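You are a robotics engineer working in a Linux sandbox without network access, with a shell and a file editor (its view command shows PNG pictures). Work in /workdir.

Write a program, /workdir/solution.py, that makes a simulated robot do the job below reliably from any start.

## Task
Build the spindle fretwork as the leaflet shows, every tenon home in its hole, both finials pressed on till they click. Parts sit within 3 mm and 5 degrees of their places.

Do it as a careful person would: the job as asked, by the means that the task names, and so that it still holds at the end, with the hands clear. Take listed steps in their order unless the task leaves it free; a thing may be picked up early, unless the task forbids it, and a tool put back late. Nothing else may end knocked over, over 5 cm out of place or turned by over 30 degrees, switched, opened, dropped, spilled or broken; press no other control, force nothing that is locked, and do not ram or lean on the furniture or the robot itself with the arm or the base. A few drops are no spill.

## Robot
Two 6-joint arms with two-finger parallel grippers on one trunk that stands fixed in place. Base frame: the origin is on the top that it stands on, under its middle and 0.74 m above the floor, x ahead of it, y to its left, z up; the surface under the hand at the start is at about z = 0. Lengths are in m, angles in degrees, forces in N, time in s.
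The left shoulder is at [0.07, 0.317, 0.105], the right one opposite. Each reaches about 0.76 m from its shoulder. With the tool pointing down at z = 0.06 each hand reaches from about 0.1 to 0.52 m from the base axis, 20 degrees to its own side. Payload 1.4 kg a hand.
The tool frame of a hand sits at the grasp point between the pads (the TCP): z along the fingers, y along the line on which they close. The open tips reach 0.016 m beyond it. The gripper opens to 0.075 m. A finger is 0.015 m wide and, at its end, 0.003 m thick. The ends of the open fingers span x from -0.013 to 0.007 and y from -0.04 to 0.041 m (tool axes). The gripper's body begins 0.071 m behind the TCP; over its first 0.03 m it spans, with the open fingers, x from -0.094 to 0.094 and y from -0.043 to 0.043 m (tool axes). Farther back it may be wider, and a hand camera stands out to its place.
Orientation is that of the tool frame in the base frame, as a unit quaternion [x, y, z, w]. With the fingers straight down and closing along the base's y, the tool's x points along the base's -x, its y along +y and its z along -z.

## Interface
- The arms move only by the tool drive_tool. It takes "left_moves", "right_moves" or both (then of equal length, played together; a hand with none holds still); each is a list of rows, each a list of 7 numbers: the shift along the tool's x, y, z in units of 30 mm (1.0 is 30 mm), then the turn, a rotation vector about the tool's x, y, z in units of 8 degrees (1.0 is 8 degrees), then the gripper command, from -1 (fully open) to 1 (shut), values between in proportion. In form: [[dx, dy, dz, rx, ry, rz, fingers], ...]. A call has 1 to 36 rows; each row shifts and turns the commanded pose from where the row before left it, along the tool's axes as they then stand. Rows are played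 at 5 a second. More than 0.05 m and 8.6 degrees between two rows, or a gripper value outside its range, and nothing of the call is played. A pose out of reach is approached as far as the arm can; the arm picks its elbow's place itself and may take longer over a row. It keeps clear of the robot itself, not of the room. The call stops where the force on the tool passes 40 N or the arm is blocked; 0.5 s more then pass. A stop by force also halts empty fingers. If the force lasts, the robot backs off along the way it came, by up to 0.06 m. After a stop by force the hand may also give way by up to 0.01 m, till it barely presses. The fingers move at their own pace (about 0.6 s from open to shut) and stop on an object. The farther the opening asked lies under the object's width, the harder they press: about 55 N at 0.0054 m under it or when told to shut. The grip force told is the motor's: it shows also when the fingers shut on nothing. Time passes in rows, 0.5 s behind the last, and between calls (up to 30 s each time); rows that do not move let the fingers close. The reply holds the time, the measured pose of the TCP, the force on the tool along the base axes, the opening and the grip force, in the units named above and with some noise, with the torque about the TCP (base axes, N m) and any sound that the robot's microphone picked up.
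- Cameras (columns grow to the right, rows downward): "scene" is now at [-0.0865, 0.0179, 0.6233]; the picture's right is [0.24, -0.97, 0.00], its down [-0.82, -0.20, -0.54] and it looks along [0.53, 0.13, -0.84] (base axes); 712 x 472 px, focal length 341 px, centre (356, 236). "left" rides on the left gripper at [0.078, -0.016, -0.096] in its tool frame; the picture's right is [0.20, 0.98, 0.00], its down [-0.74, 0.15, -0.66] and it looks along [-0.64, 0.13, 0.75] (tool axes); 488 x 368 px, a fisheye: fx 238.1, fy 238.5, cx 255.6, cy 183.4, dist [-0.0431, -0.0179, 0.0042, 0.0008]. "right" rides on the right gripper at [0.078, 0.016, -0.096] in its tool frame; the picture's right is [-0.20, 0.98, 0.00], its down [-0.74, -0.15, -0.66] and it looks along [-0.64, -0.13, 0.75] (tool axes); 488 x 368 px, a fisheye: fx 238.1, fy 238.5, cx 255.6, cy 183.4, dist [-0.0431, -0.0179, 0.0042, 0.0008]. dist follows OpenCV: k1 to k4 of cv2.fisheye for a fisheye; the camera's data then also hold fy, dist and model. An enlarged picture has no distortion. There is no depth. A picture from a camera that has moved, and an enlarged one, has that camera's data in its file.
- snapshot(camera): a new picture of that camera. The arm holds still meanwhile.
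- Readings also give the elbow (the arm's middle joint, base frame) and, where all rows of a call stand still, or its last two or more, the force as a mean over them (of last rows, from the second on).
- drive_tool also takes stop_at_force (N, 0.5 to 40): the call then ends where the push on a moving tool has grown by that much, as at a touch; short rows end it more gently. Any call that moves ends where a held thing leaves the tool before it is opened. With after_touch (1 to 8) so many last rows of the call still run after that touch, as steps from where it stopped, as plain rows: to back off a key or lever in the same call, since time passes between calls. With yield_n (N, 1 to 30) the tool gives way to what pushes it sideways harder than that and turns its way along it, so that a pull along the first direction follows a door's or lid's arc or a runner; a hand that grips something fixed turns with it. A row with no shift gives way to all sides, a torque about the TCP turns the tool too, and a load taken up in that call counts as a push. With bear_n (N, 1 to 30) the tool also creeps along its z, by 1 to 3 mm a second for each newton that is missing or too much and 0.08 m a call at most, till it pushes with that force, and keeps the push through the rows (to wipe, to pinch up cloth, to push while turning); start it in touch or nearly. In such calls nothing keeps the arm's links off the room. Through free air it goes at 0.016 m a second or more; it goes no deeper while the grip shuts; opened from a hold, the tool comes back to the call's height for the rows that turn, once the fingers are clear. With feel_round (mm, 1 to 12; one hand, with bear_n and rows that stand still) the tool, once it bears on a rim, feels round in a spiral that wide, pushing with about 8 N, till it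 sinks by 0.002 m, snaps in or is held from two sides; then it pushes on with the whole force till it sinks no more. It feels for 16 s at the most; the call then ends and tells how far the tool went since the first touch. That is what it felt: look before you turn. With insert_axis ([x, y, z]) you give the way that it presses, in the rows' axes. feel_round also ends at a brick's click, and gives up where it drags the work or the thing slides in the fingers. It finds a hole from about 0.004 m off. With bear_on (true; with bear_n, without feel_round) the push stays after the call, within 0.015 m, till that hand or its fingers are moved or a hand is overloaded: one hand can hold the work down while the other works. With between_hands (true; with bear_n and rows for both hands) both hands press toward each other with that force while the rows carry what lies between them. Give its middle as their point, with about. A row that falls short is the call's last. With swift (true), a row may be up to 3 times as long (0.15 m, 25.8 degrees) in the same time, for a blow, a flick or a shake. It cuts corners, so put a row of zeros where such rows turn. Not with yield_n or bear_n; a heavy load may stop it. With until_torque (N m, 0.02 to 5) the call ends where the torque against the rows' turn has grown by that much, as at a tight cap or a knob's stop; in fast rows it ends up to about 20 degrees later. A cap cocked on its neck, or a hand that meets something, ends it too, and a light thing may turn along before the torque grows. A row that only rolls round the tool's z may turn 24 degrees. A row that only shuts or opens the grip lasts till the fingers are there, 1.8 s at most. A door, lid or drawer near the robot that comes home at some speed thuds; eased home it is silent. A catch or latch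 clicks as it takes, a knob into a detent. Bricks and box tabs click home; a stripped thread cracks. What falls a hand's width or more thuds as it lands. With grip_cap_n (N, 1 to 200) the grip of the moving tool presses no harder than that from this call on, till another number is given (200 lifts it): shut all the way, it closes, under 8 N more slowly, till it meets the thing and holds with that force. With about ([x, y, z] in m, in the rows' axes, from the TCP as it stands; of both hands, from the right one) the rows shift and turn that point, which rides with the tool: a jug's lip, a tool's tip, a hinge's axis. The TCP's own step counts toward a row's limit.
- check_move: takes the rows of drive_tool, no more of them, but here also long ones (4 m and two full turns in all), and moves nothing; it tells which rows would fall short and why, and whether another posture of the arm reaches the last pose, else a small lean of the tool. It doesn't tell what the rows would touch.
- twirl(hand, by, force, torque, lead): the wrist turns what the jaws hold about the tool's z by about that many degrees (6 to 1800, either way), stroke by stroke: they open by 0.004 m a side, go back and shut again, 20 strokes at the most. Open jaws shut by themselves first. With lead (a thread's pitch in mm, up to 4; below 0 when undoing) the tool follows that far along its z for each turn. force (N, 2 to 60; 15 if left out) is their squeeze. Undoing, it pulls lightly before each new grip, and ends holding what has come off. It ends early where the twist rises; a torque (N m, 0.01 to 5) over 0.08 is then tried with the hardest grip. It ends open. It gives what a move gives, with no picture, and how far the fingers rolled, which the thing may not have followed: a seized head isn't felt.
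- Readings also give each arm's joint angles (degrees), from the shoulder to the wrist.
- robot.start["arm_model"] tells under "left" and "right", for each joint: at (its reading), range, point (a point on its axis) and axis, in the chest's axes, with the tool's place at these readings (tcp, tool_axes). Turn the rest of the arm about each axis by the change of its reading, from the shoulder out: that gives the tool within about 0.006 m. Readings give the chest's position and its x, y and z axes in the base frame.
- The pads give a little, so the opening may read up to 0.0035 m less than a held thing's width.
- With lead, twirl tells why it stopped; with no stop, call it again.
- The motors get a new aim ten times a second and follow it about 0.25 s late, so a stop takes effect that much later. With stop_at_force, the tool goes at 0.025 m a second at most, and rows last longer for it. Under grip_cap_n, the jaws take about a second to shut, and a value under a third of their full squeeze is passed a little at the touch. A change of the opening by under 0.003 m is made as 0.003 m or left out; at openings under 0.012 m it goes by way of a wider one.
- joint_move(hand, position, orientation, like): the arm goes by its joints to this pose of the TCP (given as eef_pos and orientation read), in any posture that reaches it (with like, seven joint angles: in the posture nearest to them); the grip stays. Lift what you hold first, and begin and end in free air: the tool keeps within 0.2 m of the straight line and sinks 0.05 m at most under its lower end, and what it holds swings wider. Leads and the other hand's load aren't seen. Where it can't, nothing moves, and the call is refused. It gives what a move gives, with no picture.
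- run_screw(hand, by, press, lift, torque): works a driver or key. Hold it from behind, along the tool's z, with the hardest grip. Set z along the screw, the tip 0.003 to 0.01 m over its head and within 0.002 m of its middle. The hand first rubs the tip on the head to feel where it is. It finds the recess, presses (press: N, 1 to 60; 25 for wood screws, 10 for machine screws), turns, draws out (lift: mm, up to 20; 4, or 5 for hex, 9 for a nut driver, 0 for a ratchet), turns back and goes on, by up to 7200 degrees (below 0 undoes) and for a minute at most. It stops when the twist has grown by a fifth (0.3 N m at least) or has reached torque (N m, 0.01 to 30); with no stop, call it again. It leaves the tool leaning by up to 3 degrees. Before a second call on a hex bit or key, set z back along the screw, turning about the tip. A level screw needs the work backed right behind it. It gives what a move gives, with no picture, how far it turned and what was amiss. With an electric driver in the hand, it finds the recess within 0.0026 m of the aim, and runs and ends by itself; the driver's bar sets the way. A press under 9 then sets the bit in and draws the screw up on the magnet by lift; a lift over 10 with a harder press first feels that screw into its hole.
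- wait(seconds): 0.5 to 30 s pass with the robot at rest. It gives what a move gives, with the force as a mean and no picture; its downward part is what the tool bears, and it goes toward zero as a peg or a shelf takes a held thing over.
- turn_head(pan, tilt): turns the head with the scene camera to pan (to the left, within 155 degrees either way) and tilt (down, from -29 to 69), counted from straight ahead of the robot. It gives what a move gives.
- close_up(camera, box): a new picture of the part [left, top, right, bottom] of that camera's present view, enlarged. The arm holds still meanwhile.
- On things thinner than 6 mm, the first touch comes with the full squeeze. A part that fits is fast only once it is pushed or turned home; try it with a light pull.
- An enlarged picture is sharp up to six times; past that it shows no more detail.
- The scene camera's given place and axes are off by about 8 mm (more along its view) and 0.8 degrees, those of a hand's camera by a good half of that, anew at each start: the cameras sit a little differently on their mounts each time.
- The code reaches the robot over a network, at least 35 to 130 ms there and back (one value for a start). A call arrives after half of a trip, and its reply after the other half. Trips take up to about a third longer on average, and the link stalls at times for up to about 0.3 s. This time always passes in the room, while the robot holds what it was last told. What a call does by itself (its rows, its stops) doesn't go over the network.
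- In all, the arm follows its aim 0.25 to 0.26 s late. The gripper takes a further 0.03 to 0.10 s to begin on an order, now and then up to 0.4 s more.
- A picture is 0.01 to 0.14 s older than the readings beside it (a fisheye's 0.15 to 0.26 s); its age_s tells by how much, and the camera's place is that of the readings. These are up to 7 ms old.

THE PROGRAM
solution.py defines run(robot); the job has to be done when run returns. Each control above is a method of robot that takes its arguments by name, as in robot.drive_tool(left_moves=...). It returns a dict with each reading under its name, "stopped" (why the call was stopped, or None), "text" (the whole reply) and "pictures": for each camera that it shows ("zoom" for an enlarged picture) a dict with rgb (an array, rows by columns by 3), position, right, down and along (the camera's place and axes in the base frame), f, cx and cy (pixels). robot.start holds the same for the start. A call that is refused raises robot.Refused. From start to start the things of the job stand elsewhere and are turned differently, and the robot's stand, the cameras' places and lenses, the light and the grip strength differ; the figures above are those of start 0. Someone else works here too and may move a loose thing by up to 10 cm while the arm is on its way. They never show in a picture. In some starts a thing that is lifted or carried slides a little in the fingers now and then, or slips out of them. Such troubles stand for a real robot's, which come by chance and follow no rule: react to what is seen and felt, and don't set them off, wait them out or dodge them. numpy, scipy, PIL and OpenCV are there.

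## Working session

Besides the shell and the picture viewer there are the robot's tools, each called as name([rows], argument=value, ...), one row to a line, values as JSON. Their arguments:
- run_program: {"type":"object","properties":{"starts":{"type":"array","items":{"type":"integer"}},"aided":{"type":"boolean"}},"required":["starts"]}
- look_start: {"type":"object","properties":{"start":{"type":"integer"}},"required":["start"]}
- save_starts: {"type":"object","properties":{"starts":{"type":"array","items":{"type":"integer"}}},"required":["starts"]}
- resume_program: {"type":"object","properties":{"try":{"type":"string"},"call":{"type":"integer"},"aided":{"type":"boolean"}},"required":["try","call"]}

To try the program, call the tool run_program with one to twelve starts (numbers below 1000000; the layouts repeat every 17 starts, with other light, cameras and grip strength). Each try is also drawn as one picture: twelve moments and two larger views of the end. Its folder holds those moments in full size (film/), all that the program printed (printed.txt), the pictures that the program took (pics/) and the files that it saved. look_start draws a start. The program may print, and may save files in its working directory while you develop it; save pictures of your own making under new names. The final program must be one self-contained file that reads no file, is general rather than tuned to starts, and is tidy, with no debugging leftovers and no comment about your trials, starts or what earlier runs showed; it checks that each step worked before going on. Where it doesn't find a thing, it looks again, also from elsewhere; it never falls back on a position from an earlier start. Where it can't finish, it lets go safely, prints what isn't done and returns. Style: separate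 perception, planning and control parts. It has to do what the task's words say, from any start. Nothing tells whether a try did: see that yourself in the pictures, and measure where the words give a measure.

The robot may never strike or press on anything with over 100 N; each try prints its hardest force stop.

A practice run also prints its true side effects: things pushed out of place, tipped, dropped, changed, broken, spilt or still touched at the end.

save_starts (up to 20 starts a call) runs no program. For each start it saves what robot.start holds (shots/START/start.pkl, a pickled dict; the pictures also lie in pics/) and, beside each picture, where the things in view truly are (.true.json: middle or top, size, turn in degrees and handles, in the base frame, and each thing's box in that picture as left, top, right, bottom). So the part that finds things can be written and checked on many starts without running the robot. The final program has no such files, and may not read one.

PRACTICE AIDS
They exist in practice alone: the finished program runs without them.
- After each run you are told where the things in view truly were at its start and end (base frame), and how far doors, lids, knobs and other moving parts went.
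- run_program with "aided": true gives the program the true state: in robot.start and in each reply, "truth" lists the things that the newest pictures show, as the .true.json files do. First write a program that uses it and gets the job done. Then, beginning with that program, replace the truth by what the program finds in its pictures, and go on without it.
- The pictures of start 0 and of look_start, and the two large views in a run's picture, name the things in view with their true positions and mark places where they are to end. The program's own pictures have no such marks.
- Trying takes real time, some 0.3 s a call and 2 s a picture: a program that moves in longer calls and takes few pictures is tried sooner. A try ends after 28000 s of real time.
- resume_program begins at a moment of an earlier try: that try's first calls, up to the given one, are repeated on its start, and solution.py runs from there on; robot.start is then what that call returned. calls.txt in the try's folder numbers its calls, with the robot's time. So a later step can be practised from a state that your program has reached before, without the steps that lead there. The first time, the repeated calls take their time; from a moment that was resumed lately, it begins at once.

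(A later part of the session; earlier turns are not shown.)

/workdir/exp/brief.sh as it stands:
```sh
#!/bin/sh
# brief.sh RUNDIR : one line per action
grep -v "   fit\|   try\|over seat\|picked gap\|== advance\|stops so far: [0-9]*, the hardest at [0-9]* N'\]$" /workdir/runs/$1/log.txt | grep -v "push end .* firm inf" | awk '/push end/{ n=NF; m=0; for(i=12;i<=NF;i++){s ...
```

run_program(starts=[48,49,50,51,53,54,55,56,59,60,61,64], aided=true)

```text
start 48: the program ran to its end; ended at 1292 s after 755 calls; force stops 0; side effects: none; picture: runs/030_start48/film.png
truly, at the start (base frame, m): wide bottom rail middle [0.337, 0.111, 0.012], turned -89.0 degrees; dark end post middle [0.379, 0.354, 0.097], turned -94.0 degrees; low collar dowel middle [0.236, -0.15, 0.088], turned -90.0 degrees; turned spindle middle [0.51, 0.346, 0.088], turned -94.0 degrees; high collar dowel middle [0.368, -0.149, 0.088], turned -90.0 degrees; turned spindle middle [0.302, -0.15, 0.088], turned -90.0 degrees; low collar dowel middle [0.313, 0.359, 0.088], turned -94.0 degrees; dark end post middle [0.444, 0.35, 0.097], turned -94.0 degrees; drilled ball middle [0.232, 0.363, 0.013], turned -89.0 degrees; drilled ball middle [0.206, 0.061, 0.013], turned 66.0 degrees; drilled ball middle [0.24, 0.238, 0.013], turned 30.0 degrees; narrow top rail middle [0.472, 0.103, 0.009], turned -84.0 degrees; acorn finial middle [0.123, 0.151, 0.012], turned -48.0 degrees; acorn finial middle [0.482, -0.256, 0.012], turned 54.0 degrees; red twenty amp breaker middle [0.38, -0.32, 0.033], turned -90.0 degrees; red twenty amp breaker middle [0.38, -0.375, 0.033], turned -90.0 degrees
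truly, at the end (base frame, m): wide bottom rail middle [0.337, 0.111, 0.012], turned -89.0 degrees; dark end post middle [0.339, -0.038, 0.095], turned -155.0 degrees; low collar dowel middle [0.335, 0.212, 0.086], turned -46.0 degrees; turned spindle middle [0.338, 0.061, 0.086], turned -143.0 degrees; high collar dowel middle [0.337, 0.111, 0.086], turned -69.0 degrees; turned spindle middle [0.336, 0.162, 0.086], turned -58.0 degrees; low collar dowel middle [0.338, 0.012, 0.086], turned -150.0 degrees; dark end post middle [0.335, 0.262, 0.095], turned -114.0 degrees; drilled ball middle [0.336, 0.212, 0.067], turned -138.0 degrees; drilled ball middle [0.339, 0.011, 0.067], turned 76.0 degrees; drilled ball middle [0.337, 0.111, 0.109], turned -10.0 degrees; narrow top rail middle [0.337, 0.112, 0.163], turned -89.0 degrees; acorn finial middle [0.339, -0.038, 0.193], turned 123.0 degrees; acorn finial middle [0.335, 0.262, 0.193], turned -131.0 degrees; lift crank wheel middle [0.08, 0.76, 0.277], turned to -0.0 degrees (shut 0.0, open 2880.0)
truly, parts that move: lift crank wheel turns from 0 (shut) to 2880 (open) degrees: -0 at the start, -0 to -0 on the way, -0 at the end; lift brake lever turns from 0 (shut) to 25 (open) degrees: -0 at the start, -0 to -0 on the way, -0 at the end
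The fretwork is built.
calls 755 pics 153 clock 1292 cpu 135

start 49: the program ran to its end; ended at 1412 s after 798 calls; force stops 0; side effects: none; picture: runs/030_start49/film.png
truly, at the start (base frame, m): wide bottom rail middle [0.281, 0.192, 0.012], turned -91.0 degrees; dark end post middle [0.195, 0.472, 0.097], turned -91.0 degrees; low collar dowel middle [0.228, -0.066, 0.088], turned -89.0 degrees; turned spindle middle [0.327, 0.47, 0.088], turned -91.0 degrees; high collar dowel middle [0.36, -0.062, 0.088], turned -89.0 degrees; turned spindle middle [0.294, -0.064, 0.088], turned -89.0 degrees; low collar dowel middle [0.129, 0.473, 0.088], turned -91.0 degrees; dark end post middle [0.261, 0.471, 0.097], turned -91.0 degrees; drilled ball middle [0.137, 0.106, 0.013], turned 92.0 degrees; drilled ball middle [0.361, 0.27, 0.013], turned 145.0 degrees; drilled ball middle [0.136, 0.159, 0.013], turned -11.0 degrees; narrow top rail middle [0.455, 0.195, 0.009], turned 95.0 degrees; acorn finial middle [0.414, 0.464, 0.012], turned 149.0 degrees; acorn finial middle [0.141, 0.254, 0.012], turned 134.0 degrees; brass ground bar middle [0.415, -0.28, 0.008], turned -90.0 degrees; red twenty amp breaker middle [0.33, -0.275, 0.033], turned -90.0 degrees
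truly, at the end (base frame, m): wide bottom rail middle [0.281, 0.192, 0.012], turned -91.0 degrees; dark end post middle [0.283, 0.343, 0.095], turned -130.0 degrees; low collar dowel middle [0.28, 0.092, 0.086], turned -72.0 degrees; turned spindle middle [0.28, 0.142, 0.086], turned -165.0 degrees; high collar dowel middle [0.281, 0.192, 0.086], turned -53.0 degrees; turned spindle middle [0.281, 0.242, 0.086], turned -56.0 degrees; low collar dowel middle [0.282, 0.292, 0.086], turned -153.0 degrees; dark end post middle [0.28, 0.043, 0.095], turned -177.0 degrees; drilled ball middle [0.28, 0.092, 0.067], turned 54.0 degrees; drilled ball middle [0.281, 0.192, 0.109], turned 68.0 degrees; drilled ball middle [0.283, 0.292, 0.067], turned 9.0 degrees; narrow top rail middle [0.281, 0.192, 0.163], turned 89.0 degrees; acorn finial middle [0.283, 0.343, 0.193], turned -70.0 degrees; acorn finial middle [0.28, 0.043, 0.193], turned 134.0 degrees; drilled offcut middle [0.228, 0.472, 0.013], turned -91.0 degrees; subpanel enclosure middle [0.245, -0.54, 0.033], turned -90.0 degrees
truly, parts that move: lift crank wheel turns from 0 (shut) to 2880 (open) degrees: -0 at the start, -0 to -0 on the way, -0 at the end
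Setback: the left arm was stopped: stopped in row 9 (left hand): the held thing left the tool; the commanded pose is now the measured one.
The fretwork is built.
calls 798 pics 168 clock 1412 cpu 178

start 50: the program ran to its end; ended at 1009 s after 580 calls; force stops 0; side effects: none; picture: runs/030_start50/film.png
truly, at the start (base frame, m): wide bottom rail middle [0.27, 0.187, 0.012], turned -89.0 degrees; dark end post middle [0.253, 0.461, 0.097], turned -93.0 degrees; low collar dowel middle [0.246, -0.075, 0.088], turned -92.0 degrees; turned spindle middle [0.384, 0.454, 0.088], turned -93.0 degrees; high collar dowel middle [0.378, -0.079, 0.088], turned -92.0 degrees; turned spindle middle [0.312, -0.077, 0.088], turned -92.0 degrees; low collar dowel middle [0.187, 0.464, 0.088], turned -93.0 degrees; dark end post middle [0.319, 0.457, 0.097], turned -93.0 degrees; drilled ball middle [0.187, 0.365, 0.013], turned -92.0 degrees; drilled ball middle [0.117, 0.112, 0.013], turned 135.0 degrees; drilled ball middle [0.187, 0.252, 0.013], turned 144.0 degrees; narrow top rail middle [0.417, 0.16, 0.009], turned 92.0 degrees; acorn finial middle [0.126, 0.17, 0.012], turned -141.0 degrees; acorn finial middle [0.191, 0.013, 0.012], turned 139.0 degrees; brass ground bar middle [0.415, -0.28, 0.008], turned -90.0 degrees; red twenty amp breaker middle [0.33, -0.275, 0.033], turned -90.0 degrees
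truly, at the end (base frame, m): wide bottom rail middle [0.271, 0.187, 0.012], turned -89.0 degrees; dark end post middle [0.269, 0.338, 0.095], turned -120.0 degrees; low collar dowel middle [0.27, 0.288, 0.086], turned -19.0 degrees; turned spindle middle [0.272, 0.137, 0.086], turned -160.0 degrees; high collar dowel middle [0.271, 0.188, 0.086], turned -78.0 degrees; turned spindle middle [0.27, 0.238, 0.086], turned -59.0 degrees; low collar dowel middle [0.272, 0.088, 0.086], turned -169.0 degrees; dark end post middle [0.273, 0.038, 0.095], turned -171.0 degrees; drilled ball middle [0.271, 0.188, 0.109], turned 180.0 degrees; drilled ball middle [0.272, 0.088, 0.067], turned 175.0 degrees; drilled ball middle [0.269, 0.288, 0.067], turned -144.0 degrees; narrow top rail middle [0.271, 0.188, 0.163], turned 91.0 degrees; acorn finial middle [0.269, 0.338, 0.193], turned -118.0 degrees; acorn finial middle [0.273, 0.038, 0.193], turned -120.0 degrees; lift crank wheel middle [0.03, 0.86, 0.277], turned to -0.0 degrees (shut 0.0, open 2880.0); subpanel enclosure middle [0.245, -0.54, 0.033], turned -90.0 degrees
truly, parts that move: lift crank wheel turns from 0 (shut) to 2880 (open) degrees: -0 at the start, -0 to -0 on the way, -0 at the end
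The fretwork is built.
calls 580 pics 139 clock 1009 cpu 122

start 51: the program ran to its end; ended at 1439 s after 723 calls; force stops 0; side effects: none; picture: runs/030_start51/film.png
truly, at the start (base frame, m): wide bottom rail middle [0.311, 0.213, 0.012], turned -89.0 degrees; dark end post middle [0.305, 0.436, 0.097], turned -91.0 degrees; low collar dowel middle [0.186, -0.058, 0.088], turned -87.0 degrees; turned spindle middle [0.437, 0.434, 0.088], turned -91.0 degrees; high collar dowel middle [0.318, -0.051, 0.088], turned -87.0 degrees; turned spindle middle [0.252, -0.055, 0.088], turned -87.0 degrees; low collar dowel middle [0.24, 0.437, 0.088], turned -91.0 degrees; dark end post middle [0.371, 0.435, 0.097], turned -91.0 degrees; drilled ball middle [0.473, 0.51, 0.013], turned 109.0 degrees; drilled ball middle [0.324, -0.166, 0.013], turned 67.0 degrees; drilled ball middle [0.162, 0.085, 0.013], turned 66.0 degrees; narrow top rail middle [0.465, 0.184, 0.009], turned -84.0 degrees; acorn finial middle [0.207, 0.026, 0.012], turned 179.0 degrees; acorn finial middle [0.397, 0.111, 0.012], turned 74.0 degrees; red twenty amp breaker middle [0.38, -0.275, 0.033], turned -90.0 degrees; yellow twenty five amp breaker middle [0.38, -0.33, 0.033], turned -90.0 degrees
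truly, at the end (base frame, m): wide bottom rail middle [0.311, 0.213, 0.012], turned -89.0 degrees; dark end post middle [0.308, 0.363, 0.095], turned -110.0 degrees; low collar dowel middle [0.309, 0.313, 0.086], turned -17.0 degrees; turned spindle middle [0.31, 0.263, 0.086], turned -115.0 degrees; high collar dowel middle [0.311, 0.212, 0.086], turned -40.0 degrees; turned spindle middle [0.312, 0.163, 0.086], turned -54.0 degrees; low collar dowel middle [0.312, 0.113, 0.086], turned -160.0 degrees; dark end post middle [0.313, 0.062, 0.095], turned -159.0 degrees; drilled ball middle [0.309, 0.313, 0.067], turned 83.0 degrees; drilled ball middle [0.311, 0.212, 0.109], turned 136.0 degrees; drilled ball middle [0.312, 0.113, 0.067], turned 91.0 degrees; narrow top rail middle [0.31, 0.213, 0.163], turned -89.0 degrees; acorn finial middle [0.308, 0.363, 0.193], turned -108.0 degrees; acorn finial middle [0.313, 0.062, 0.193], turned 137.0 degrees; lift crank wheel middle [0.08, 0.86, 0.277], turned to -0.0 degrees (shut 0.0, open 2880.0)
truly, parts that move: lift crank wheel turns from 0 (shut) to 2880 (open) degrees: -0 at the start, -0 to -0 on the way, -0 at the end
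Setback: the left arm was stopped: stopped in row 3 (left hand): the held thing left the tool; the commanded pose is now the measured one.
The fretwork is built.
calls 723 pics 220 clock 1439 cpu 390

start 53: the program ran to its end; ended at 823 s after 483 calls; force stops 0; side effects: none; picture: runs/030_start53/film.png
truly, at the start (base frame, m): wide bottom rail middle [0.359, 0.188, 0.012], turned -87.0 degrees; dark end post middle [0.335, 0.436, 0.097], turned -86.0 degrees; low collar dowel middle [0.334, -0.055, 0.088], turned -104.0 degrees; turned spindle middle [0.467, 0.445, 0.088], turned -86.0 degrees; high collar dowel middle [0.462, -0.087, 0.088], turned -104.0 degrees; turned spindle middle [0.398, -0.071, 0.088], turned -104.0 degrees; low collar dowel middle [0.269, 0.432, 0.088], turned -86.0 degrees; dark end post middle [0.401, 0.441, 0.097], turned -86.0 degrees; drilled ball middle [0.364, 0.512, 0.013], turned -178.0 degrees; drilled ball middle [0.223, 0.097, 0.013], turned 104.0 degrees; drilled ball middle [0.171, 0.133, 0.013], turned -15.0 degrees; narrow top rail middle [0.485, 0.183, 0.009], turned -86.0 degrees; acorn finial middle [0.143, 0.244, 0.012], turned -4.0 degrees; acorn finial middle [0.249, 0.218, 0.012], turned 18.0 degrees; red twenty amp breaker middle [0.38, -0.275, 0.033], turned -90.0 degrees; yellow twenty five amp breaker middle [0.38, -0.33, 0.033], turned -90.0 degrees
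truly, at the end (base frame, m): wide bottom rail middle [0.358, 0.188, 0.012], turned -87.0 degrees; dark end post middle [0.366, 0.039, 0.095], turned -146.0 degrees; low collar dowel middle [0.352, 0.288, 0.086], turned -46.0 degrees; turned spindle middle [0.361, 0.139, 0.086], turned -127.0 degrees; high collar dowel middle [0.358, 0.189, 0.086], turned -76.0 degrees; turned spindle middle [0.355, 0.238, 0.086], turned -75.0 degrees; low collar dowel middle [0.364, 0.089, 0.086], turned -146.0 degrees; dark end post middle [0.349, 0.337, 0.095], turned -106.0 degrees; drilled ball middle [0.364, 0.512, 0.013], turned -178.0 degrees; drilled ball middle [0.364, 0.089, 0.067], turned 100.0 degrees; drilled ball middle [0.358, 0.189, 0.109], turned 48.0 degrees; narrow top rail middle [0.485, 0.183, 0.009], turned -86.0 degrees; acorn finial middle [0.143, 0.244, 0.012], turned -4.0 degrees; acorn finial middle [0.249, 0.218, 0.012], turned 18.0 degrees; lift crank wheel middle [0.08, 0.86, 0.277], turned to -0.0 degrees (shut 0.0, open 2880.0)
truly, parts that move: lift crank wheel turns from 0 (shut) to 2880 (open) degrees: -0 at the start, -0 to -0 on the way, -0 at the end
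Setback: no arm can bring a ball to its place.
Setback: no arm can bring a ball to its place.
Setback: no arm can bring a ball to its place.
Setback: no arm can bring a ball to its place.
Setback: no arm can bring a ball to its place.
Setback: no arm can bring a ball to its place.
Not done: the ball at hole 6, the top rail at hole 4, the finial at hole 1, the finial at hole 7
calls 483 pics 141 clock 775 cpu 144

start 54: the program ran to its end; ended at 1323 s after 714 calls; force stops 0; side effects: none; picture: runs/030_start54/film.png
truly, at the start (base frame, m): wide bottom rail middle [0.254, 0.268, 0.012], turned -92.0 degrees; dark end post middle [0.19, 0.525, 0.097], turned -87.0 degrees; low collar dowel middle [0.215, -0.02, 0.088], turned -88.0 degrees; turned spindle middle [0.322, 0.531, 0.088], turned -87.0 degrees; high collar dowel middle [0.347, -0.016, 0.088], turned -88.0 degrees; turned spindle middle [0.281, -0.018, 0.088], turned -88.0 degrees; low collar dowel middle [0.124, 0.521, 0.088], turned -87.0 degrees; dark end post middle [0.256, 0.528, 0.097], turned -87.0 degrees; drilled ball middle [0.328, 0.182, 0.013], turned -20.0 degrees; drilled ball middle [0.33, 0.394, 0.013], turned -102.0 degrees; drilled ball middle [0.124, -0.014, 0.013], turned -95.0 degrees; narrow top rail middle [0.39, 0.24, 0.009], turned -90.0 degrees; acorn finial middle [0.153, 0.204, 0.012], turned 153.0 degrees; acorn finial middle [0.453, -0.11, 0.012], turned -42.0 degrees; yellow twenty five amp breaker middle [0.33, -0.28, 0.033], turned -90.0 degrees; brass ground bar middle [0.415, -0.23, 0.008], turned -90.0 degrees
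truly, at the end (base frame, m): wide bottom rail middle [0.254, 0.268, 0.012], turned -92.0 degrees; dark end post middle [0.26, 0.418, 0.095], turned -122.0 degrees; low collar dowel middle [0.251, 0.168, 0.086], turned -58.0 degrees; turned spindle middle [0.253, 0.218, 0.086], turned -155.0 degrees; high collar dowel middle [0.254, 0.268, 0.086], turned -45.0 degrees; turned spindle middle [0.256, 0.318, 0.086], turned -23.0 degrees; low collar dowel middle [0.258, 0.368, 0.086], turned -139.0 degrees; dark end post middle [0.249, 0.119, 0.095], turned 179.0 degrees; drilled ball middle [0.254, 0.268, 0.109], turned -12.0 degrees; drilled ball middle [0.258, 0.368, 0.067], turned 180.0 degrees; drilled ball middle [0.251, 0.168, 0.067], turned -84.0 degrees; narrow top rail middle [0.254, 0.268, 0.163], turned -92.0 degrees; acorn finial middle [0.26, 0.418, 0.193], turned -165.0 degrees; acorn finial middle [0.249, 0.119, 0.193], turned -121.0 degrees; drilled offcut middle [0.223, 0.526, 0.013], turned -87.0 degrees; lift crank wheel middle [0.03, 0.91, 0.277], turned to -0.0 degrees (shut 0.0, open 2880.0)
truly, parts that move: lift crank wheel turns from 0 (shut) to 2880 (open) degrees: -0 at the start, -0 to -0 on the way, -0 at the end
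The fretwork is built.
calls 714 pics 145 clock 1323 cpu 151

start 55: the program ran to its end; ended at 1080 s after 642 calls; force stops 0; side effects: none; picture: runs/030_start55/film.png
truly, at the start (base frame, m): wide bottom rail middle [0.311, 0.192, 0.012], turned -92.0 degrees; dark end post middle [0.312, 0.473, 0.097], turned -95.0 degrees; low collar dowel middle [0.246, -0.078, 0.088], turned -87.0 degrees; turned spindle middle [0.443, 0.461, 0.088], turned -95.0 degrees; high collar dowel middle [0.378, -0.072, 0.088], turned -87.0 degrees; turned spindle middle [0.312, -0.075, 0.088], turned -87.0 degrees; low collar dowel middle [0.246, 0.479, 0.088], turned -95.0 degrees; dark end post middle [0.377, 0.467, 0.097], turned -95.0 degrees; drilled ball middle [0.217, 0.099, 0.013], turned -97.0 degrees; drilled ball middle [0.497, 0.18, 0.013], turned -175.0 degrees; drilled ball middle [0.058, 0.108, 0.013], turned 59.0 degrees; narrow top rail middle [0.4, 0.225, 0.009], turned 93.0 degrees; acorn finial middle [0.22, 0.313, 0.012], turned -13.0 degrees; acorn finial middle [0.467, 0.008, 0.012], turned -124.0 degrees; red twenty amp breaker middle [0.38, -0.275, 0.033], turned -90.0 degrees; yellow twenty five amp breaker middle [0.38, -0.33, 0.033], turned -90.0 degrees
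truly, at the end (base frame, m): wide bottom rail middle [0.31, 0.192, 0.012], turned -93.0 degrees; dark end post middle [0.304, 0.042, 0.095], turned 178.0 degrees; low collar dowel middle [0.314, 0.292, 0.087], turned -22.0 degrees; turned spindle middle [0.308, 0.142, 0.086], turned -134.0 degrees; high collar dowel middle [0.311, 0.192, 0.086], turned -62.0 degrees; turned spindle middle [0.312, 0.242, 0.086], turned -77.0 degrees; low collar dowel middle [0.306, 0.092, 0.086], turned -172.0 degrees; dark end post middle [0.317, 0.342, 0.095], turned -103.0 degrees; drilled ball middle [0.311, 0.192, 0.109], turned -67.0 degrees; drilled ball middle [0.306, 0.091, 0.067], turned -171.0 degrees; drilled ball middle [0.314, 0.292, 0.067], turned 160.0 degrees; narrow top rail middle [0.31, 0.191, 0.163], turned 87.0 degrees; acorn finial middle [0.304, 0.042, 0.193], turned 145.0 degrees; acorn finial middle [0.317, 0.342, 0.193], turned -160.0 degrees; lift crank wheel middle [0.08, 0.86, 0.277], turned to -0.0 degrees (shut 0.0, open 2880.0)
truly, parts that move: lift crank wheel turns from 0 (shut) to 2880 (open) degrees: -0 at the start, -0 to -0 on the way, -0 at the end
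The fretwork is built.
calls 642 pics 141 clock 1080 cpu 126

start 56: the program ran to its end; ended at 1555 s after 865 calls; force stops 1, the hardest at 40 N; side effects: none; picture: runs/030_start56/film.png
truly, at the start (base frame, m): wide bottom rail middle [0.32, 0.19, 0.012], turned -90.0 degrees; dark end post middle [0.289, 0.454, 0.097], turned -87.0 degrees; low collar dowel middle [0.26, -0.074, 0.088], turned -90.0 degrees; turned spindle middle [0.421, 0.461, 0.088], turned -87.0 degrees; high collar dowel middle [0.392, -0.074, 0.088], turned -90.0 degrees; turned spindle middle [0.326, -0.074, 0.088], turned -90.0 degrees; low collar dowel middle [0.223, 0.45, 0.088], turned -87.0 degrees; dark end post middle [0.355, 0.457, 0.097], turned -87.0 degrees; drilled ball middle [0.143, 0.242, 0.013], turned -94.0 degrees; drilled ball middle [0.487, 0.228, 0.013], turned -20.0 degrees; drilled ball middle [0.097, 0.005, 0.013], turned -27.0 degrees; narrow top rail middle [0.411, 0.176, 0.009], turned 85.0 degrees; acorn finial middle [0.209, 0.051, 0.012], turned -111.0 degrees; acorn finial middle [0.236, 0.117, 0.012], turned -7.0 degrees; red twenty amp breaker middle [0.38, -0.275, 0.033], turned -90.0 degrees; yellow twenty five amp breaker middle [0.38, -0.33, 0.033], turned -90.0 degrees
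truly, at the end (base frame, m): wide bottom rail middle [0.32, 0.19, 0.012], turned -90.0 degrees; dark end post middle [0.32, 0.34, 0.095], turned -110.0 degrees; low collar dowel middle [0.32, 0.29, 0.086], turned -45.0 degrees; turned spindle middle [0.32, 0.14, 0.086], turned -139.0 degrees; high collar dowel middle [0.32, 0.19, 0.086], turned -62.0 degrees; turned spindle middle [0.32, 0.24, 0.086], turned -36.0 degrees; low collar dowel middle [0.32, 0.09, 0.086], turned -162.0 degrees; dark end post middle [0.32, 0.04, 0.095], turned -160.0 degrees; drilled ball middle [0.321, 0.29, 0.067], turned -135.0 degrees; drilled ball middle [0.321, 0.09, 0.067], turned -79.0 degrees; drilled ball middle [0.32, 0.19, 0.109], turned 129.0 degrees; narrow top rail middle [0.32, 0.19, 0.163], turned 90.0 degrees; acorn finial middle [0.32, 0.04, 0.193], turned 128.0 degrees; acorn finial middle [0.32, 0.34, 0.193], turned -118.0 degrees; lift crank wheel middle [0.08, 0.86, 0.277], turned to -0.0 degrees (shut 0.0, open 2880.0)
truly, parts that move: lift crank wheel turns from 0 (shut) to 2880 (open) degrees: -0 at the start, -0 to -0 on the way, -0 at the end
Setback: the left arm was stopped: stopped in row 17 (left hand): the held thing left the tool; the commanded pose is now the measured one.
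Setback: the left arm was stopped: stopped in row 5 (left hand): the force on the tool passed its limit at 40 N (the readings are from after the stop); the commanded pose is now the measured one.
The fretwork is built.
calls 865 pics 183 clock 1555 cpu 177

start 59: the program ran to its end; ended at 1241 s after 711 calls; force stops 0; side effects: none; picture: runs/030_start59/film.png
truly, at the start (base frame, m): wide bottom rail middle [0.309, 0.097, 0.012], turned -107.0 degrees; dark end post middle [0.284, 0.346, 0.097], turned -89.0 degrees; low collar dowel middle [0.287, -0.144, 0.088], turned -87.0 degrees; turned spindle middle [0.416, 0.347, 0.088], turned -89.0 degrees; high collar dowel middle [0.418, -0.138, 0.088], turned -87.0 degrees; turned spindle middle [0.353, -0.141, 0.088], turned -87.0 degrees; low collar dowel middle [0.218, 0.345, 0.088], turned -89.0 degrees; dark end post middle [0.35, 0.346, 0.097], turned -89.0 degrees; drilled ball middle [0.162, -0.02, 0.013], turned 78.0 degrees; drilled ball middle [0.532, 0.093, 0.013], turned -85.0 degrees; drilled ball middle [0.533, 0.029, 0.013], turned 53.0 degrees; narrow top rail middle [0.448, 0.119, 0.009], turned -84.0 degrees; acorn finial middle [0.155, 0.231, 0.012], turned -42.0 degrees; acorn finial middle [0.14, -0.075, 0.012], turned -149.0 degrees; red twenty amp breaker middle [0.38, -0.32, 0.033], turned -90.0 degrees; red twenty amp breaker middle [0.38, -0.375, 0.033], turned -90.0 degrees
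truly, at the end (base frame, m): wide bottom rail middle [0.309, 0.097, 0.012], turned -107.0 degrees; dark end post middle [0.354, 0.24, 0.095], turned -108.0 degrees; low collar dowel middle [0.339, 0.192, 0.086], turned -34.0 degrees; turned spindle middle [0.295, 0.049, 0.086], turned -150.0 degrees; high collar dowel middle [0.31, 0.097, 0.086], turned -46.0 degrees; turned spindle middle [0.324, 0.145, 0.086], turned -46.0 degrees; low collar dowel middle [0.279, 0.002, 0.086], turned -156.0 degrees; dark end post middle [0.264, -0.046, 0.095], turned -158.0 degrees; drilled ball middle [0.279, 0.002, 0.067], turned 52.0 degrees; drilled ball middle [0.339, 0.193, 0.067], turned -112.0 degrees; drilled ball middle [0.31, 0.097, 0.109], turned 37.0 degrees; narrow top rail middle [0.31, 0.098, 0.163], turned -107.0 degrees; acorn finial middle [0.354, 0.24, 0.193], turned -123.0 degrees; acorn finial middle [0.264, -0.046, 0.193], turned 133.0 degrees; lift crank wheel middle [0.08, 0.76, 0.277], turned to -0.0 degrees (shut 0.0, open 2880.0); red twenty amp breaker middle [0.265, -0.43, 0.033], turned -90.0 degrees
truly, parts that move: lift crank wheel turns from 0 (shut) to 2880 (open) degrees: -0 at the start, -0 to -0 on the way, -0 at the end
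The fretwork is built.
calls 711 pics 144 clock 1241 cpu 134

start 60: the program ran to its end; ended at 1484 s after 849 calls; force stops 1, the hardest at 41 N; side effects: none; picture: runs/030_start60/film.png
truly, at the start (base frame, m): wide bottom rail middle [0.334, 0.309, 0.012], turned -83.0 degrees; dark end post middle [0.322, 0.548, 0.097], turned -94.0 degrees; low collar dowel middle [0.258, 0.04, 0.088], turned -90.0 degrees; turned spindle middle [0.454, 0.539, 0.088], turned -94.0 degrees; high collar dowel middle [0.39, 0.04, 0.088], turned -90.0 degrees; turned spindle middle [0.324, 0.04, 0.088], turned -90.0 degrees; low collar dowel middle [0.257, 0.553, 0.088], turned -94.0 degrees; dark end post middle [0.388, 0.544, 0.097], turned -94.0 degrees; drilled ball middle [0.107, 0.478, 0.013], turned 76.0 degrees; drilled ball middle [0.222, 0.121, 0.013], turned -8.0 degrees; drilled ball middle [0.178, -0.053, 0.013], turned -54.0 degrees; narrow top rail middle [0.46, 0.27, 0.009], turned -88.0 degrees; acorn finial middle [0.211, 0.195, 0.012], turned 33.0 degrees; acorn finial middle [0.452, -0.04, 0.012], turned 93.0 degrees; yellow twenty five amp breaker middle [0.38, -0.23, 0.033], turned -90.0 degrees; red twenty amp breaker middle [0.38, -0.175, 0.033], turned -90.0 degrees
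truly, at the end (base frame, m): wide bottom rail middle [0.33, 0.308, 0.012], turned -85.0 degrees; dark end post middle [0.345, 0.159, 0.095], turned -160.0 degrees; low collar dowel middle [0.34, 0.209, 0.086], turned -66.0 degrees; turned spindle middle [0.326, 0.358, 0.086], turned -116.0 degrees; high collar dowel middle [0.331, 0.308, 0.086], turned -41.0 degrees; turned spindle middle [0.335, 0.258, 0.086], turned -61.0 degrees; low collar dowel middle [0.321, 0.408, 0.086], turned -94.0 degrees; dark end post middle [0.316, 0.458, 0.095], turned -105.0 degrees; drilled ball middle [0.321, 0.408, 0.067], turned 11.0 degrees; drilled ball middle [0.331, 0.308, 0.109], turned 51.0 degrees; drilled ball middle [0.341, 0.209, 0.067], turned 18.0 degrees; narrow top rail middle [0.331, 0.308, 0.163], turned 96.0 degrees; acorn finial middle [0.316, 0.458, 0.193], turned -146.0 degrees; acorn finial middle [0.345, 0.159, 0.193], turned -82.0 degrees
truly, parts that move: lift crank wheel turns from 0 (shut) to 2880 (open) degrees: -0 at the start, -0 to -0 on the way, -0 at the end
Setback: the ball cannot be lined up with its place.
Setback: the ball cannot be lined up with its place.
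Setback: the left arm was stopped: stopped in row 5 (left hand): the force on the tool passed its limit at 41 N (the readings are from after the stop); the commanded pose is now the measured one.
The fretwork is built.
calls 849 pics 223 clock 1484 cpu 251

start 61: the program ran to its end; ended at 1263 s after 697 calls; force stops 0; side effects: none; picture: runs/030_start61/film.png
truly, at the start (base frame, m): wide bottom rail middle [0.346, 0.067, 0.012], turned -95.0 degrees; dark end post middle [0.368, 0.355, 0.097], turned -101.0 degrees; low collar dowel middle [0.289, -0.173, 0.088], turned -95.0 degrees; turned spindle middle [0.497, 0.329, 0.088], turned -101.0 degrees; high collar dowel middle [0.42, -0.185, 0.088], turned -95.0 degrees; turned spindle middle [0.354, -0.179, 0.088], turned -95.0 degrees; low collar dowel middle [0.303, 0.368, 0.088], turned -101.0 degrees; dark end post middle [0.432, 0.342, 0.097], turned -101.0 degrees; drilled ball middle [0.087, 0.134, 0.013], turned -78.0 degrees; drilled ball middle [0.262, 0.175, 0.013], turned 162.0 degrees; drilled ball middle [0.192, 0.108, 0.013], turned -50.0 degrees; narrow top rail middle [0.481, 0.081, 0.009], turned -97.0 degrees; acorn finial middle [0.219, 0.025, 0.012], turned 124.0 degrees; acorn finial middle [0.225, 0.295, 0.012], turned 134.0 degrees; red twenty amp breaker middle [0.38, -0.32, 0.033], turned -90.0 degrees; red twenty amp breaker middle [0.38, -0.375, 0.033], turned -90.0 degrees
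truly, at the end (base frame, m): wide bottom rail middle [0.346, 0.066, 0.012], turned -95.0 degrees; dark end post middle [0.333, -0.083, 0.095], turned -164.0 degrees; low collar dowel middle [0.337, -0.034, 0.086], turned -85.0 degrees; turned spindle middle [0.342, 0.016, 0.086], turned -147.0 degrees; high collar dowel middle [0.346, 0.066, 0.086], turned -53.0 degrees; turned spindle middle [0.35, 0.116, 0.086], turned -65.0 degrees; low collar dowel middle [0.354, 0.166, 0.086], turned -145.0 degrees; dark end post middle [0.359, 0.216, 0.095], turned -124.0 degrees; drilled ball middle [0.355, 0.166, 0.067], turned -10.0 degrees; drilled ball middle [0.346, 0.066, 0.109], turned 145.0 degrees; drilled ball middle [0.337, -0.034, 0.067], turned -76.0 degrees; narrow top rail middle [0.346, 0.066, 0.163], turned -95.0 degrees; acorn finial middle [0.333, -0.083, 0.193], turned -136.0 degrees; acorn finial middle [0.359, 0.216, 0.193], turned 157.0 degrees; lift crank wheel middle [0.08, 0.76, 0.277], turned to -0.0 degrees (shut 0.0, open 2880.0)
truly, parts that move: lift crank wheel turns from 0 (shut) to 2880 (open) degrees: -0 at the start, -0 to -0 on the way, -0 at the end; lift brake lever turns from 0 (shut) to 25 (open) degrees: -0 at the start, -0 to -0 on the way, -0 at the end
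The fretwork is built.
calls 697 pics 140 clock 1263 cpu 144

start 64: the program ran to its end; ended at 1500 s after 831 calls; force stops 0; side effects: none; picture: runs/030_start64/film.png
truly, at the start (base frame, m): wide bottom rail middle [0.309, 0.116, 0.012], turned -93.0 degrees; dark end post middle [0.421, 0.357, 0.097], turned -93.0 degrees; low collar dowel middle [0.242, -0.175, 0.088], turned -90.0 degrees; turned spindle middle [0.553, 0.35, 0.088], turned -93.0 degrees; high collar dowel middle [0.374, -0.176, 0.088], turned -90.0 degrees; turned spindle middle [0.308, -0.176, 0.088], turned -90.0 degrees; low collar dowel middle [0.355, 0.361, 0.088], turned -93.0 degrees; dark end post middle [0.487, 0.354, 0.097], turned -93.0 degrees; drilled ball middle [0.207, 0.173, 0.013], turned -76.0 degrees; drilled ball middle [0.128, 0.226, 0.013], turned 104.0 degrees; drilled ball middle [0.198, 0.094, 0.013], turned -7.0 degrees; narrow top rail middle [0.49, 0.108, 0.009], turned -96.0 degrees; acorn finial middle [0.407, -0.068, 0.012], turned -78.0 degrees; acorn finial middle [0.241, -0.109, 0.012], turned 15.0 degrees; red twenty amp breaker middle [0.38, -0.32, 0.033], turned -90.0 degrees; red twenty amp breaker middle [0.38, -0.375, 0.033], turned -90.0 degrees
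truly, at the end (base frame, m): wide bottom rail middle [0.309, 0.116, 0.012], turned -93.0 degrees; dark end post middle [0.301, -0.034, 0.095], turned -162.0 degrees; low collar dowel middle [0.314, 0.216, 0.086], turned -48.0 degrees; turned spindle middle [0.306, 0.066, 0.086], turned -147.0 degrees; high collar dowel middle [0.308, 0.116, 0.086], turned -103.0 degrees; turned spindle middle [0.311, 0.165, 0.086], turned -63.0 degrees; low collar dowel middle [0.304, 0.016, 0.086], turned -153.0 degrees; dark end post middle [0.316, 0.265, 0.095], turned -104.0 degrees; drilled ball middle [0.309, 0.116, 0.109], turned -73.0 degrees; drilled ball middle [0.314, 0.216, 0.067], turned 71.0 degrees; drilled ball middle [0.304, 0.016, 0.067], turned -18.0 degrees; narrow top rail middle [0.308, 0.116, 0.163], turned -93.0 degrees; acorn finial middle [0.301, -0.034, 0.193], turned -129.0 degrees; acorn finial middle [0.316, 0.265, 0.193], turned -69.0 degrees; lift crank wheel middle [0.08, 0.76, 0.277], turned to -0.0 degrees (shut 0.0, open 2880.0)
truly, parts that move: lift crank wheel turns from 0 (shut) to 2880 (open) degrees: -0 at the start, -0 to -0 on the way, -0 at the end
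Setback: the high dowel is not where it was.
Setback: the ball is not where it was.
The fretwork is built.
calls 831 pics 188 clock 1500 cpu 177
```

```bash
cd /workdir; for s in 49 51 56 60 64; do echo "=== $s"; sh exp/brief.sh 030_start$s 170 | grep -v "judge scene\|search {}\|== review\|^#[0-9]* open" | grep -B4 -A5 "TROUBLE" | grep -v "RESULT\|!! \['stopped" | cut -c1-150; done
```

```text
=== 49
#692 move_aside finial 
#692 pick left finial tilt-70 w24 merit -4.1 at [417.7 458.   12. ]
#701 put left finial tilt-70 w24 merit -2.8 at [416.  459.1  23.6] -> [109.5  90.   12. ]
#702 TROUBLE in travel_to the left arm was stopped: stopped in row 9 (left hand): the held thing left the tool; the commanded pose is now the measured
#702 == get_ready
#709 search {'finial': 1}
#715 move_aside finial 
#715 pick left finial tilt-70 w24 merit -2.9 at [508.5 240.6  12. ]
=== 51
#458 press left ball tilt11 w12 merit -0.3 at [319.5 204.1 132.6]
#461   judge left ball True h [24.] tip  home False  TRUE [311. 212. 133.] tilt 1
#486   push 0.0 -> 0.7 steps 21 max 29
#488 TROUBLE in press the left arm was stopped: stopped in row 3 (left hand): the held thing left the tool; the commanded pose is now the measured one
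#488 == get_ready
#498 search {'ball': 2}
#507 pick left ball tilt25 w29 merit -2.2 at [481.1 500.7  13. ]
#517 put left ball tilt25 w29 merit -1.0 at [480.  501.   22.4] -> [316.8 304.8  67.2]
=== 56
#453   judge left ball None h [98.4] tip  home False  TRUE [319. 288. 169.] tilt 14
#454 press left ball tilt37 w12 merit -3.0 at [325.  286.6 167.2]
#457   judge left ball True h [101.7] tip  home False  TRUE [319. 288. 169.] tilt 14
#482 TROUBLE in reaim the left arm was stopped: stopped in row 17 (left hand): the held thing left the tool; the commanded pose is now the measured on
#484 == get_ready
#493 press left ball tilt37 w12 merit -3.2 at [324.5 286.6 168.8]
#495   judge left ball None h [101.7] tip  home False  TRUE [320. 288. 167.] tilt 10
#522   push 0.0 -> 90.1 steps 20 max 33
--
#552   judge left ball None h [98.8] tip  home False  TRUE [321. 289. 164.] tilt 7
#553 press left ball tilt28 w12 merit -2.5 at [323.  285.7 164.4]
#555   judge left ball None h [96.7] tip  home False  TRUE [320. 289. 164.] tilt 7
#578 TROUBLE in reaim the left arm was stopped: stopped in row 5 (left hand): the force on the tool passed its limit at 40 N (the readings are from af
#579 !! ["left hand out of reach, approached as far as the arm can: row 1 (row 1: the arm can't take that pose from this posture; short by 0.0 m and 4
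#580 == get_ready
#589 press left ball tilt37 w12 merit -5.1 at [324.9 287.4 159. ]
#591   judge left ball True h [92.8] tip  home False  TRUE [320. 289. 160.] tilt 3
=== 60
#353   push 26.0 -> 54.9 steps 13 max 26
#356   judge left ball None h [51.4] tip  home False  TRUE [333. 311. 169.] tilt 13
#357 pick left ball tilt30 w29 merit -2.9 at [106.1 469.1  13. ]
#365 put left ball tilt30 w29 merit -0.9 at [106.2 470.8  23.5] -> [332.  299.1 109.2]
#380 TROUBLE in line_up the ball cannot be lined up with its place
#380 == get_ready
#393 put left ball tilt30 w29 merit -1.1 at [175.6 439.8 316.9] -> [190. 450.  13.]
#396 TROUBLE in sight_held the ball is not in the fingers as it should be
#404   push 6.0 -> 4.1 steps 6 max 1
#406 press left low dowel tilt11 w10 merit -0.2 at [321.5 401.3  89.2]
#409   judge left low dowel True h [3.5] tip [ 9.9 -8.8] home False  TRUE [326. 413.  87.] tilt 6
#420   push 0.0 -> 4.6 steps 7 max 15
#423   judge left low dowel True h [0.1] tip [ 0.4 -4.2] home False  TRUE [322. 408.  86.] tilt 1
--
#437   push 0.0 -> 1.8 steps 7 max 13
#440   judge left low dowel True h [0.] tip [ 0.3 -1.3] home True  TRUE [321. 408.  86.] tilt 0
#440 pick left ball tilt20 w29 merit -2.1 at [190. 450.  13.]
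#450 put left ball tilt20 w29 merit -1.0 at [187.6 448.4  25.7] -> [329.3 299.2 109.2]
#463 TROUBLE in line_up the ball cannot be lined up with its place
#463 == get_ready
#476 put left ball tilt20 w29 merit -1.3 at [176.1 438.1 316.7] -> [190. 450.  13.]
#486   push 6.0 -> 3.5 steps 6 max 1
#488 press left ball tilt17 w12 merit -3.6 at [329.1 299.7 162.9]
#491   judge left ball None h [53.4] tip  home False  TRUE [328. 308. 164.] tilt 13
#511 TROUBLE in reaim the left arm was stopped: stopped in row 5 (left hand): the force on the tool passed its limit at 41 N (the readings are from af
#513 == get_ready
#523 press left ball tilt17 w12 merit -4.5 at [330.2 298.8 159.7]
#525   judge left ball True h [49.9] tip  home False  TRUE [331. 309. 159.] tilt 5
#548   push 0.0 -> 44.6 steps 19 max 32
=== 64
#259 put right high dowel tilt25 w10 merit -1.0 at [ 372.3 -175.2  119.2] -> [ 372.6 -176.1   25.9]
#278   push 0.0 -> 0.5 steps 6 max 5
#281   judge right high dowel False h [-0.5] tip [-0.1  0.2] home False  TRUE [575. -67.  10.] tilt 90
#282 pick right high dowel tilt25 w10 merit -2.7 at [ 374.  -175.3   87.4]
#284 TROUBLE in pick the high dowel is not where it was
#284 == get_ready
#298 search {'high dowel': 0}
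#303 move_aside high dowel 
#303 pick right high dowel tilt90 w10 merit -9.2 at [571.4 -66.7  11. ]
--
#355 put right high dowel tilt25 w10 merit -1.2 at [ 440.6 -177.6  119.4] -> [307.1 115.9  24.1]
#390   push 0.0 -> 0.6 steps 13 max 18
#393   judge right high dowel True h [0.3] tip [ 0.7 -0.3] home True  TRUE [309. 116.  86.] tilt 0
#393 pick right ball tilt20 w29 merit -2.2 at [196.5  93.7  13. ]
#396 TROUBLE in pick the ball is not where it was
#396 == get_ready
#407 search {'ball': 2}
#410 pick right ball tilt20 w29 merit -1.9 at [175.   -2.7  13. ]
#420 put right ball tilt20 w29 merit -1.1 at [175.   -2.9  24.5] -> [302.3  16.2  67.2]
```

```bash
cd /workdir; ls; ls runs | tail -5; wc src/*.py
```

```text
__pycache__
exp
pics
runs
shots
solution.py
src
src_v1
src_v2
src_v3
src_v4
src_v5
src_v6
start0
030_start56
030_start59
030_start60
030_start61
030_start64
   342   1967  14757 src/a_geometry.py
   130    980   6497 src/b_arm.py
   207   1396  10957 src/c1_align.py
   293   1462  12863 src/c2_belief.py
   156    999   8500 src/c3_eyes.py
   188   1426  10705 src/c4_find.py
   463   3390  24646 src/d_plan.py
   169   1134   9115 src/e_control.py
   182    946   9333 src/f1_survey.py
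   227   1445  12633 src/f2_handling.py
   189    903   8681 src/g_job.py
  2546  16048 128687 total
```

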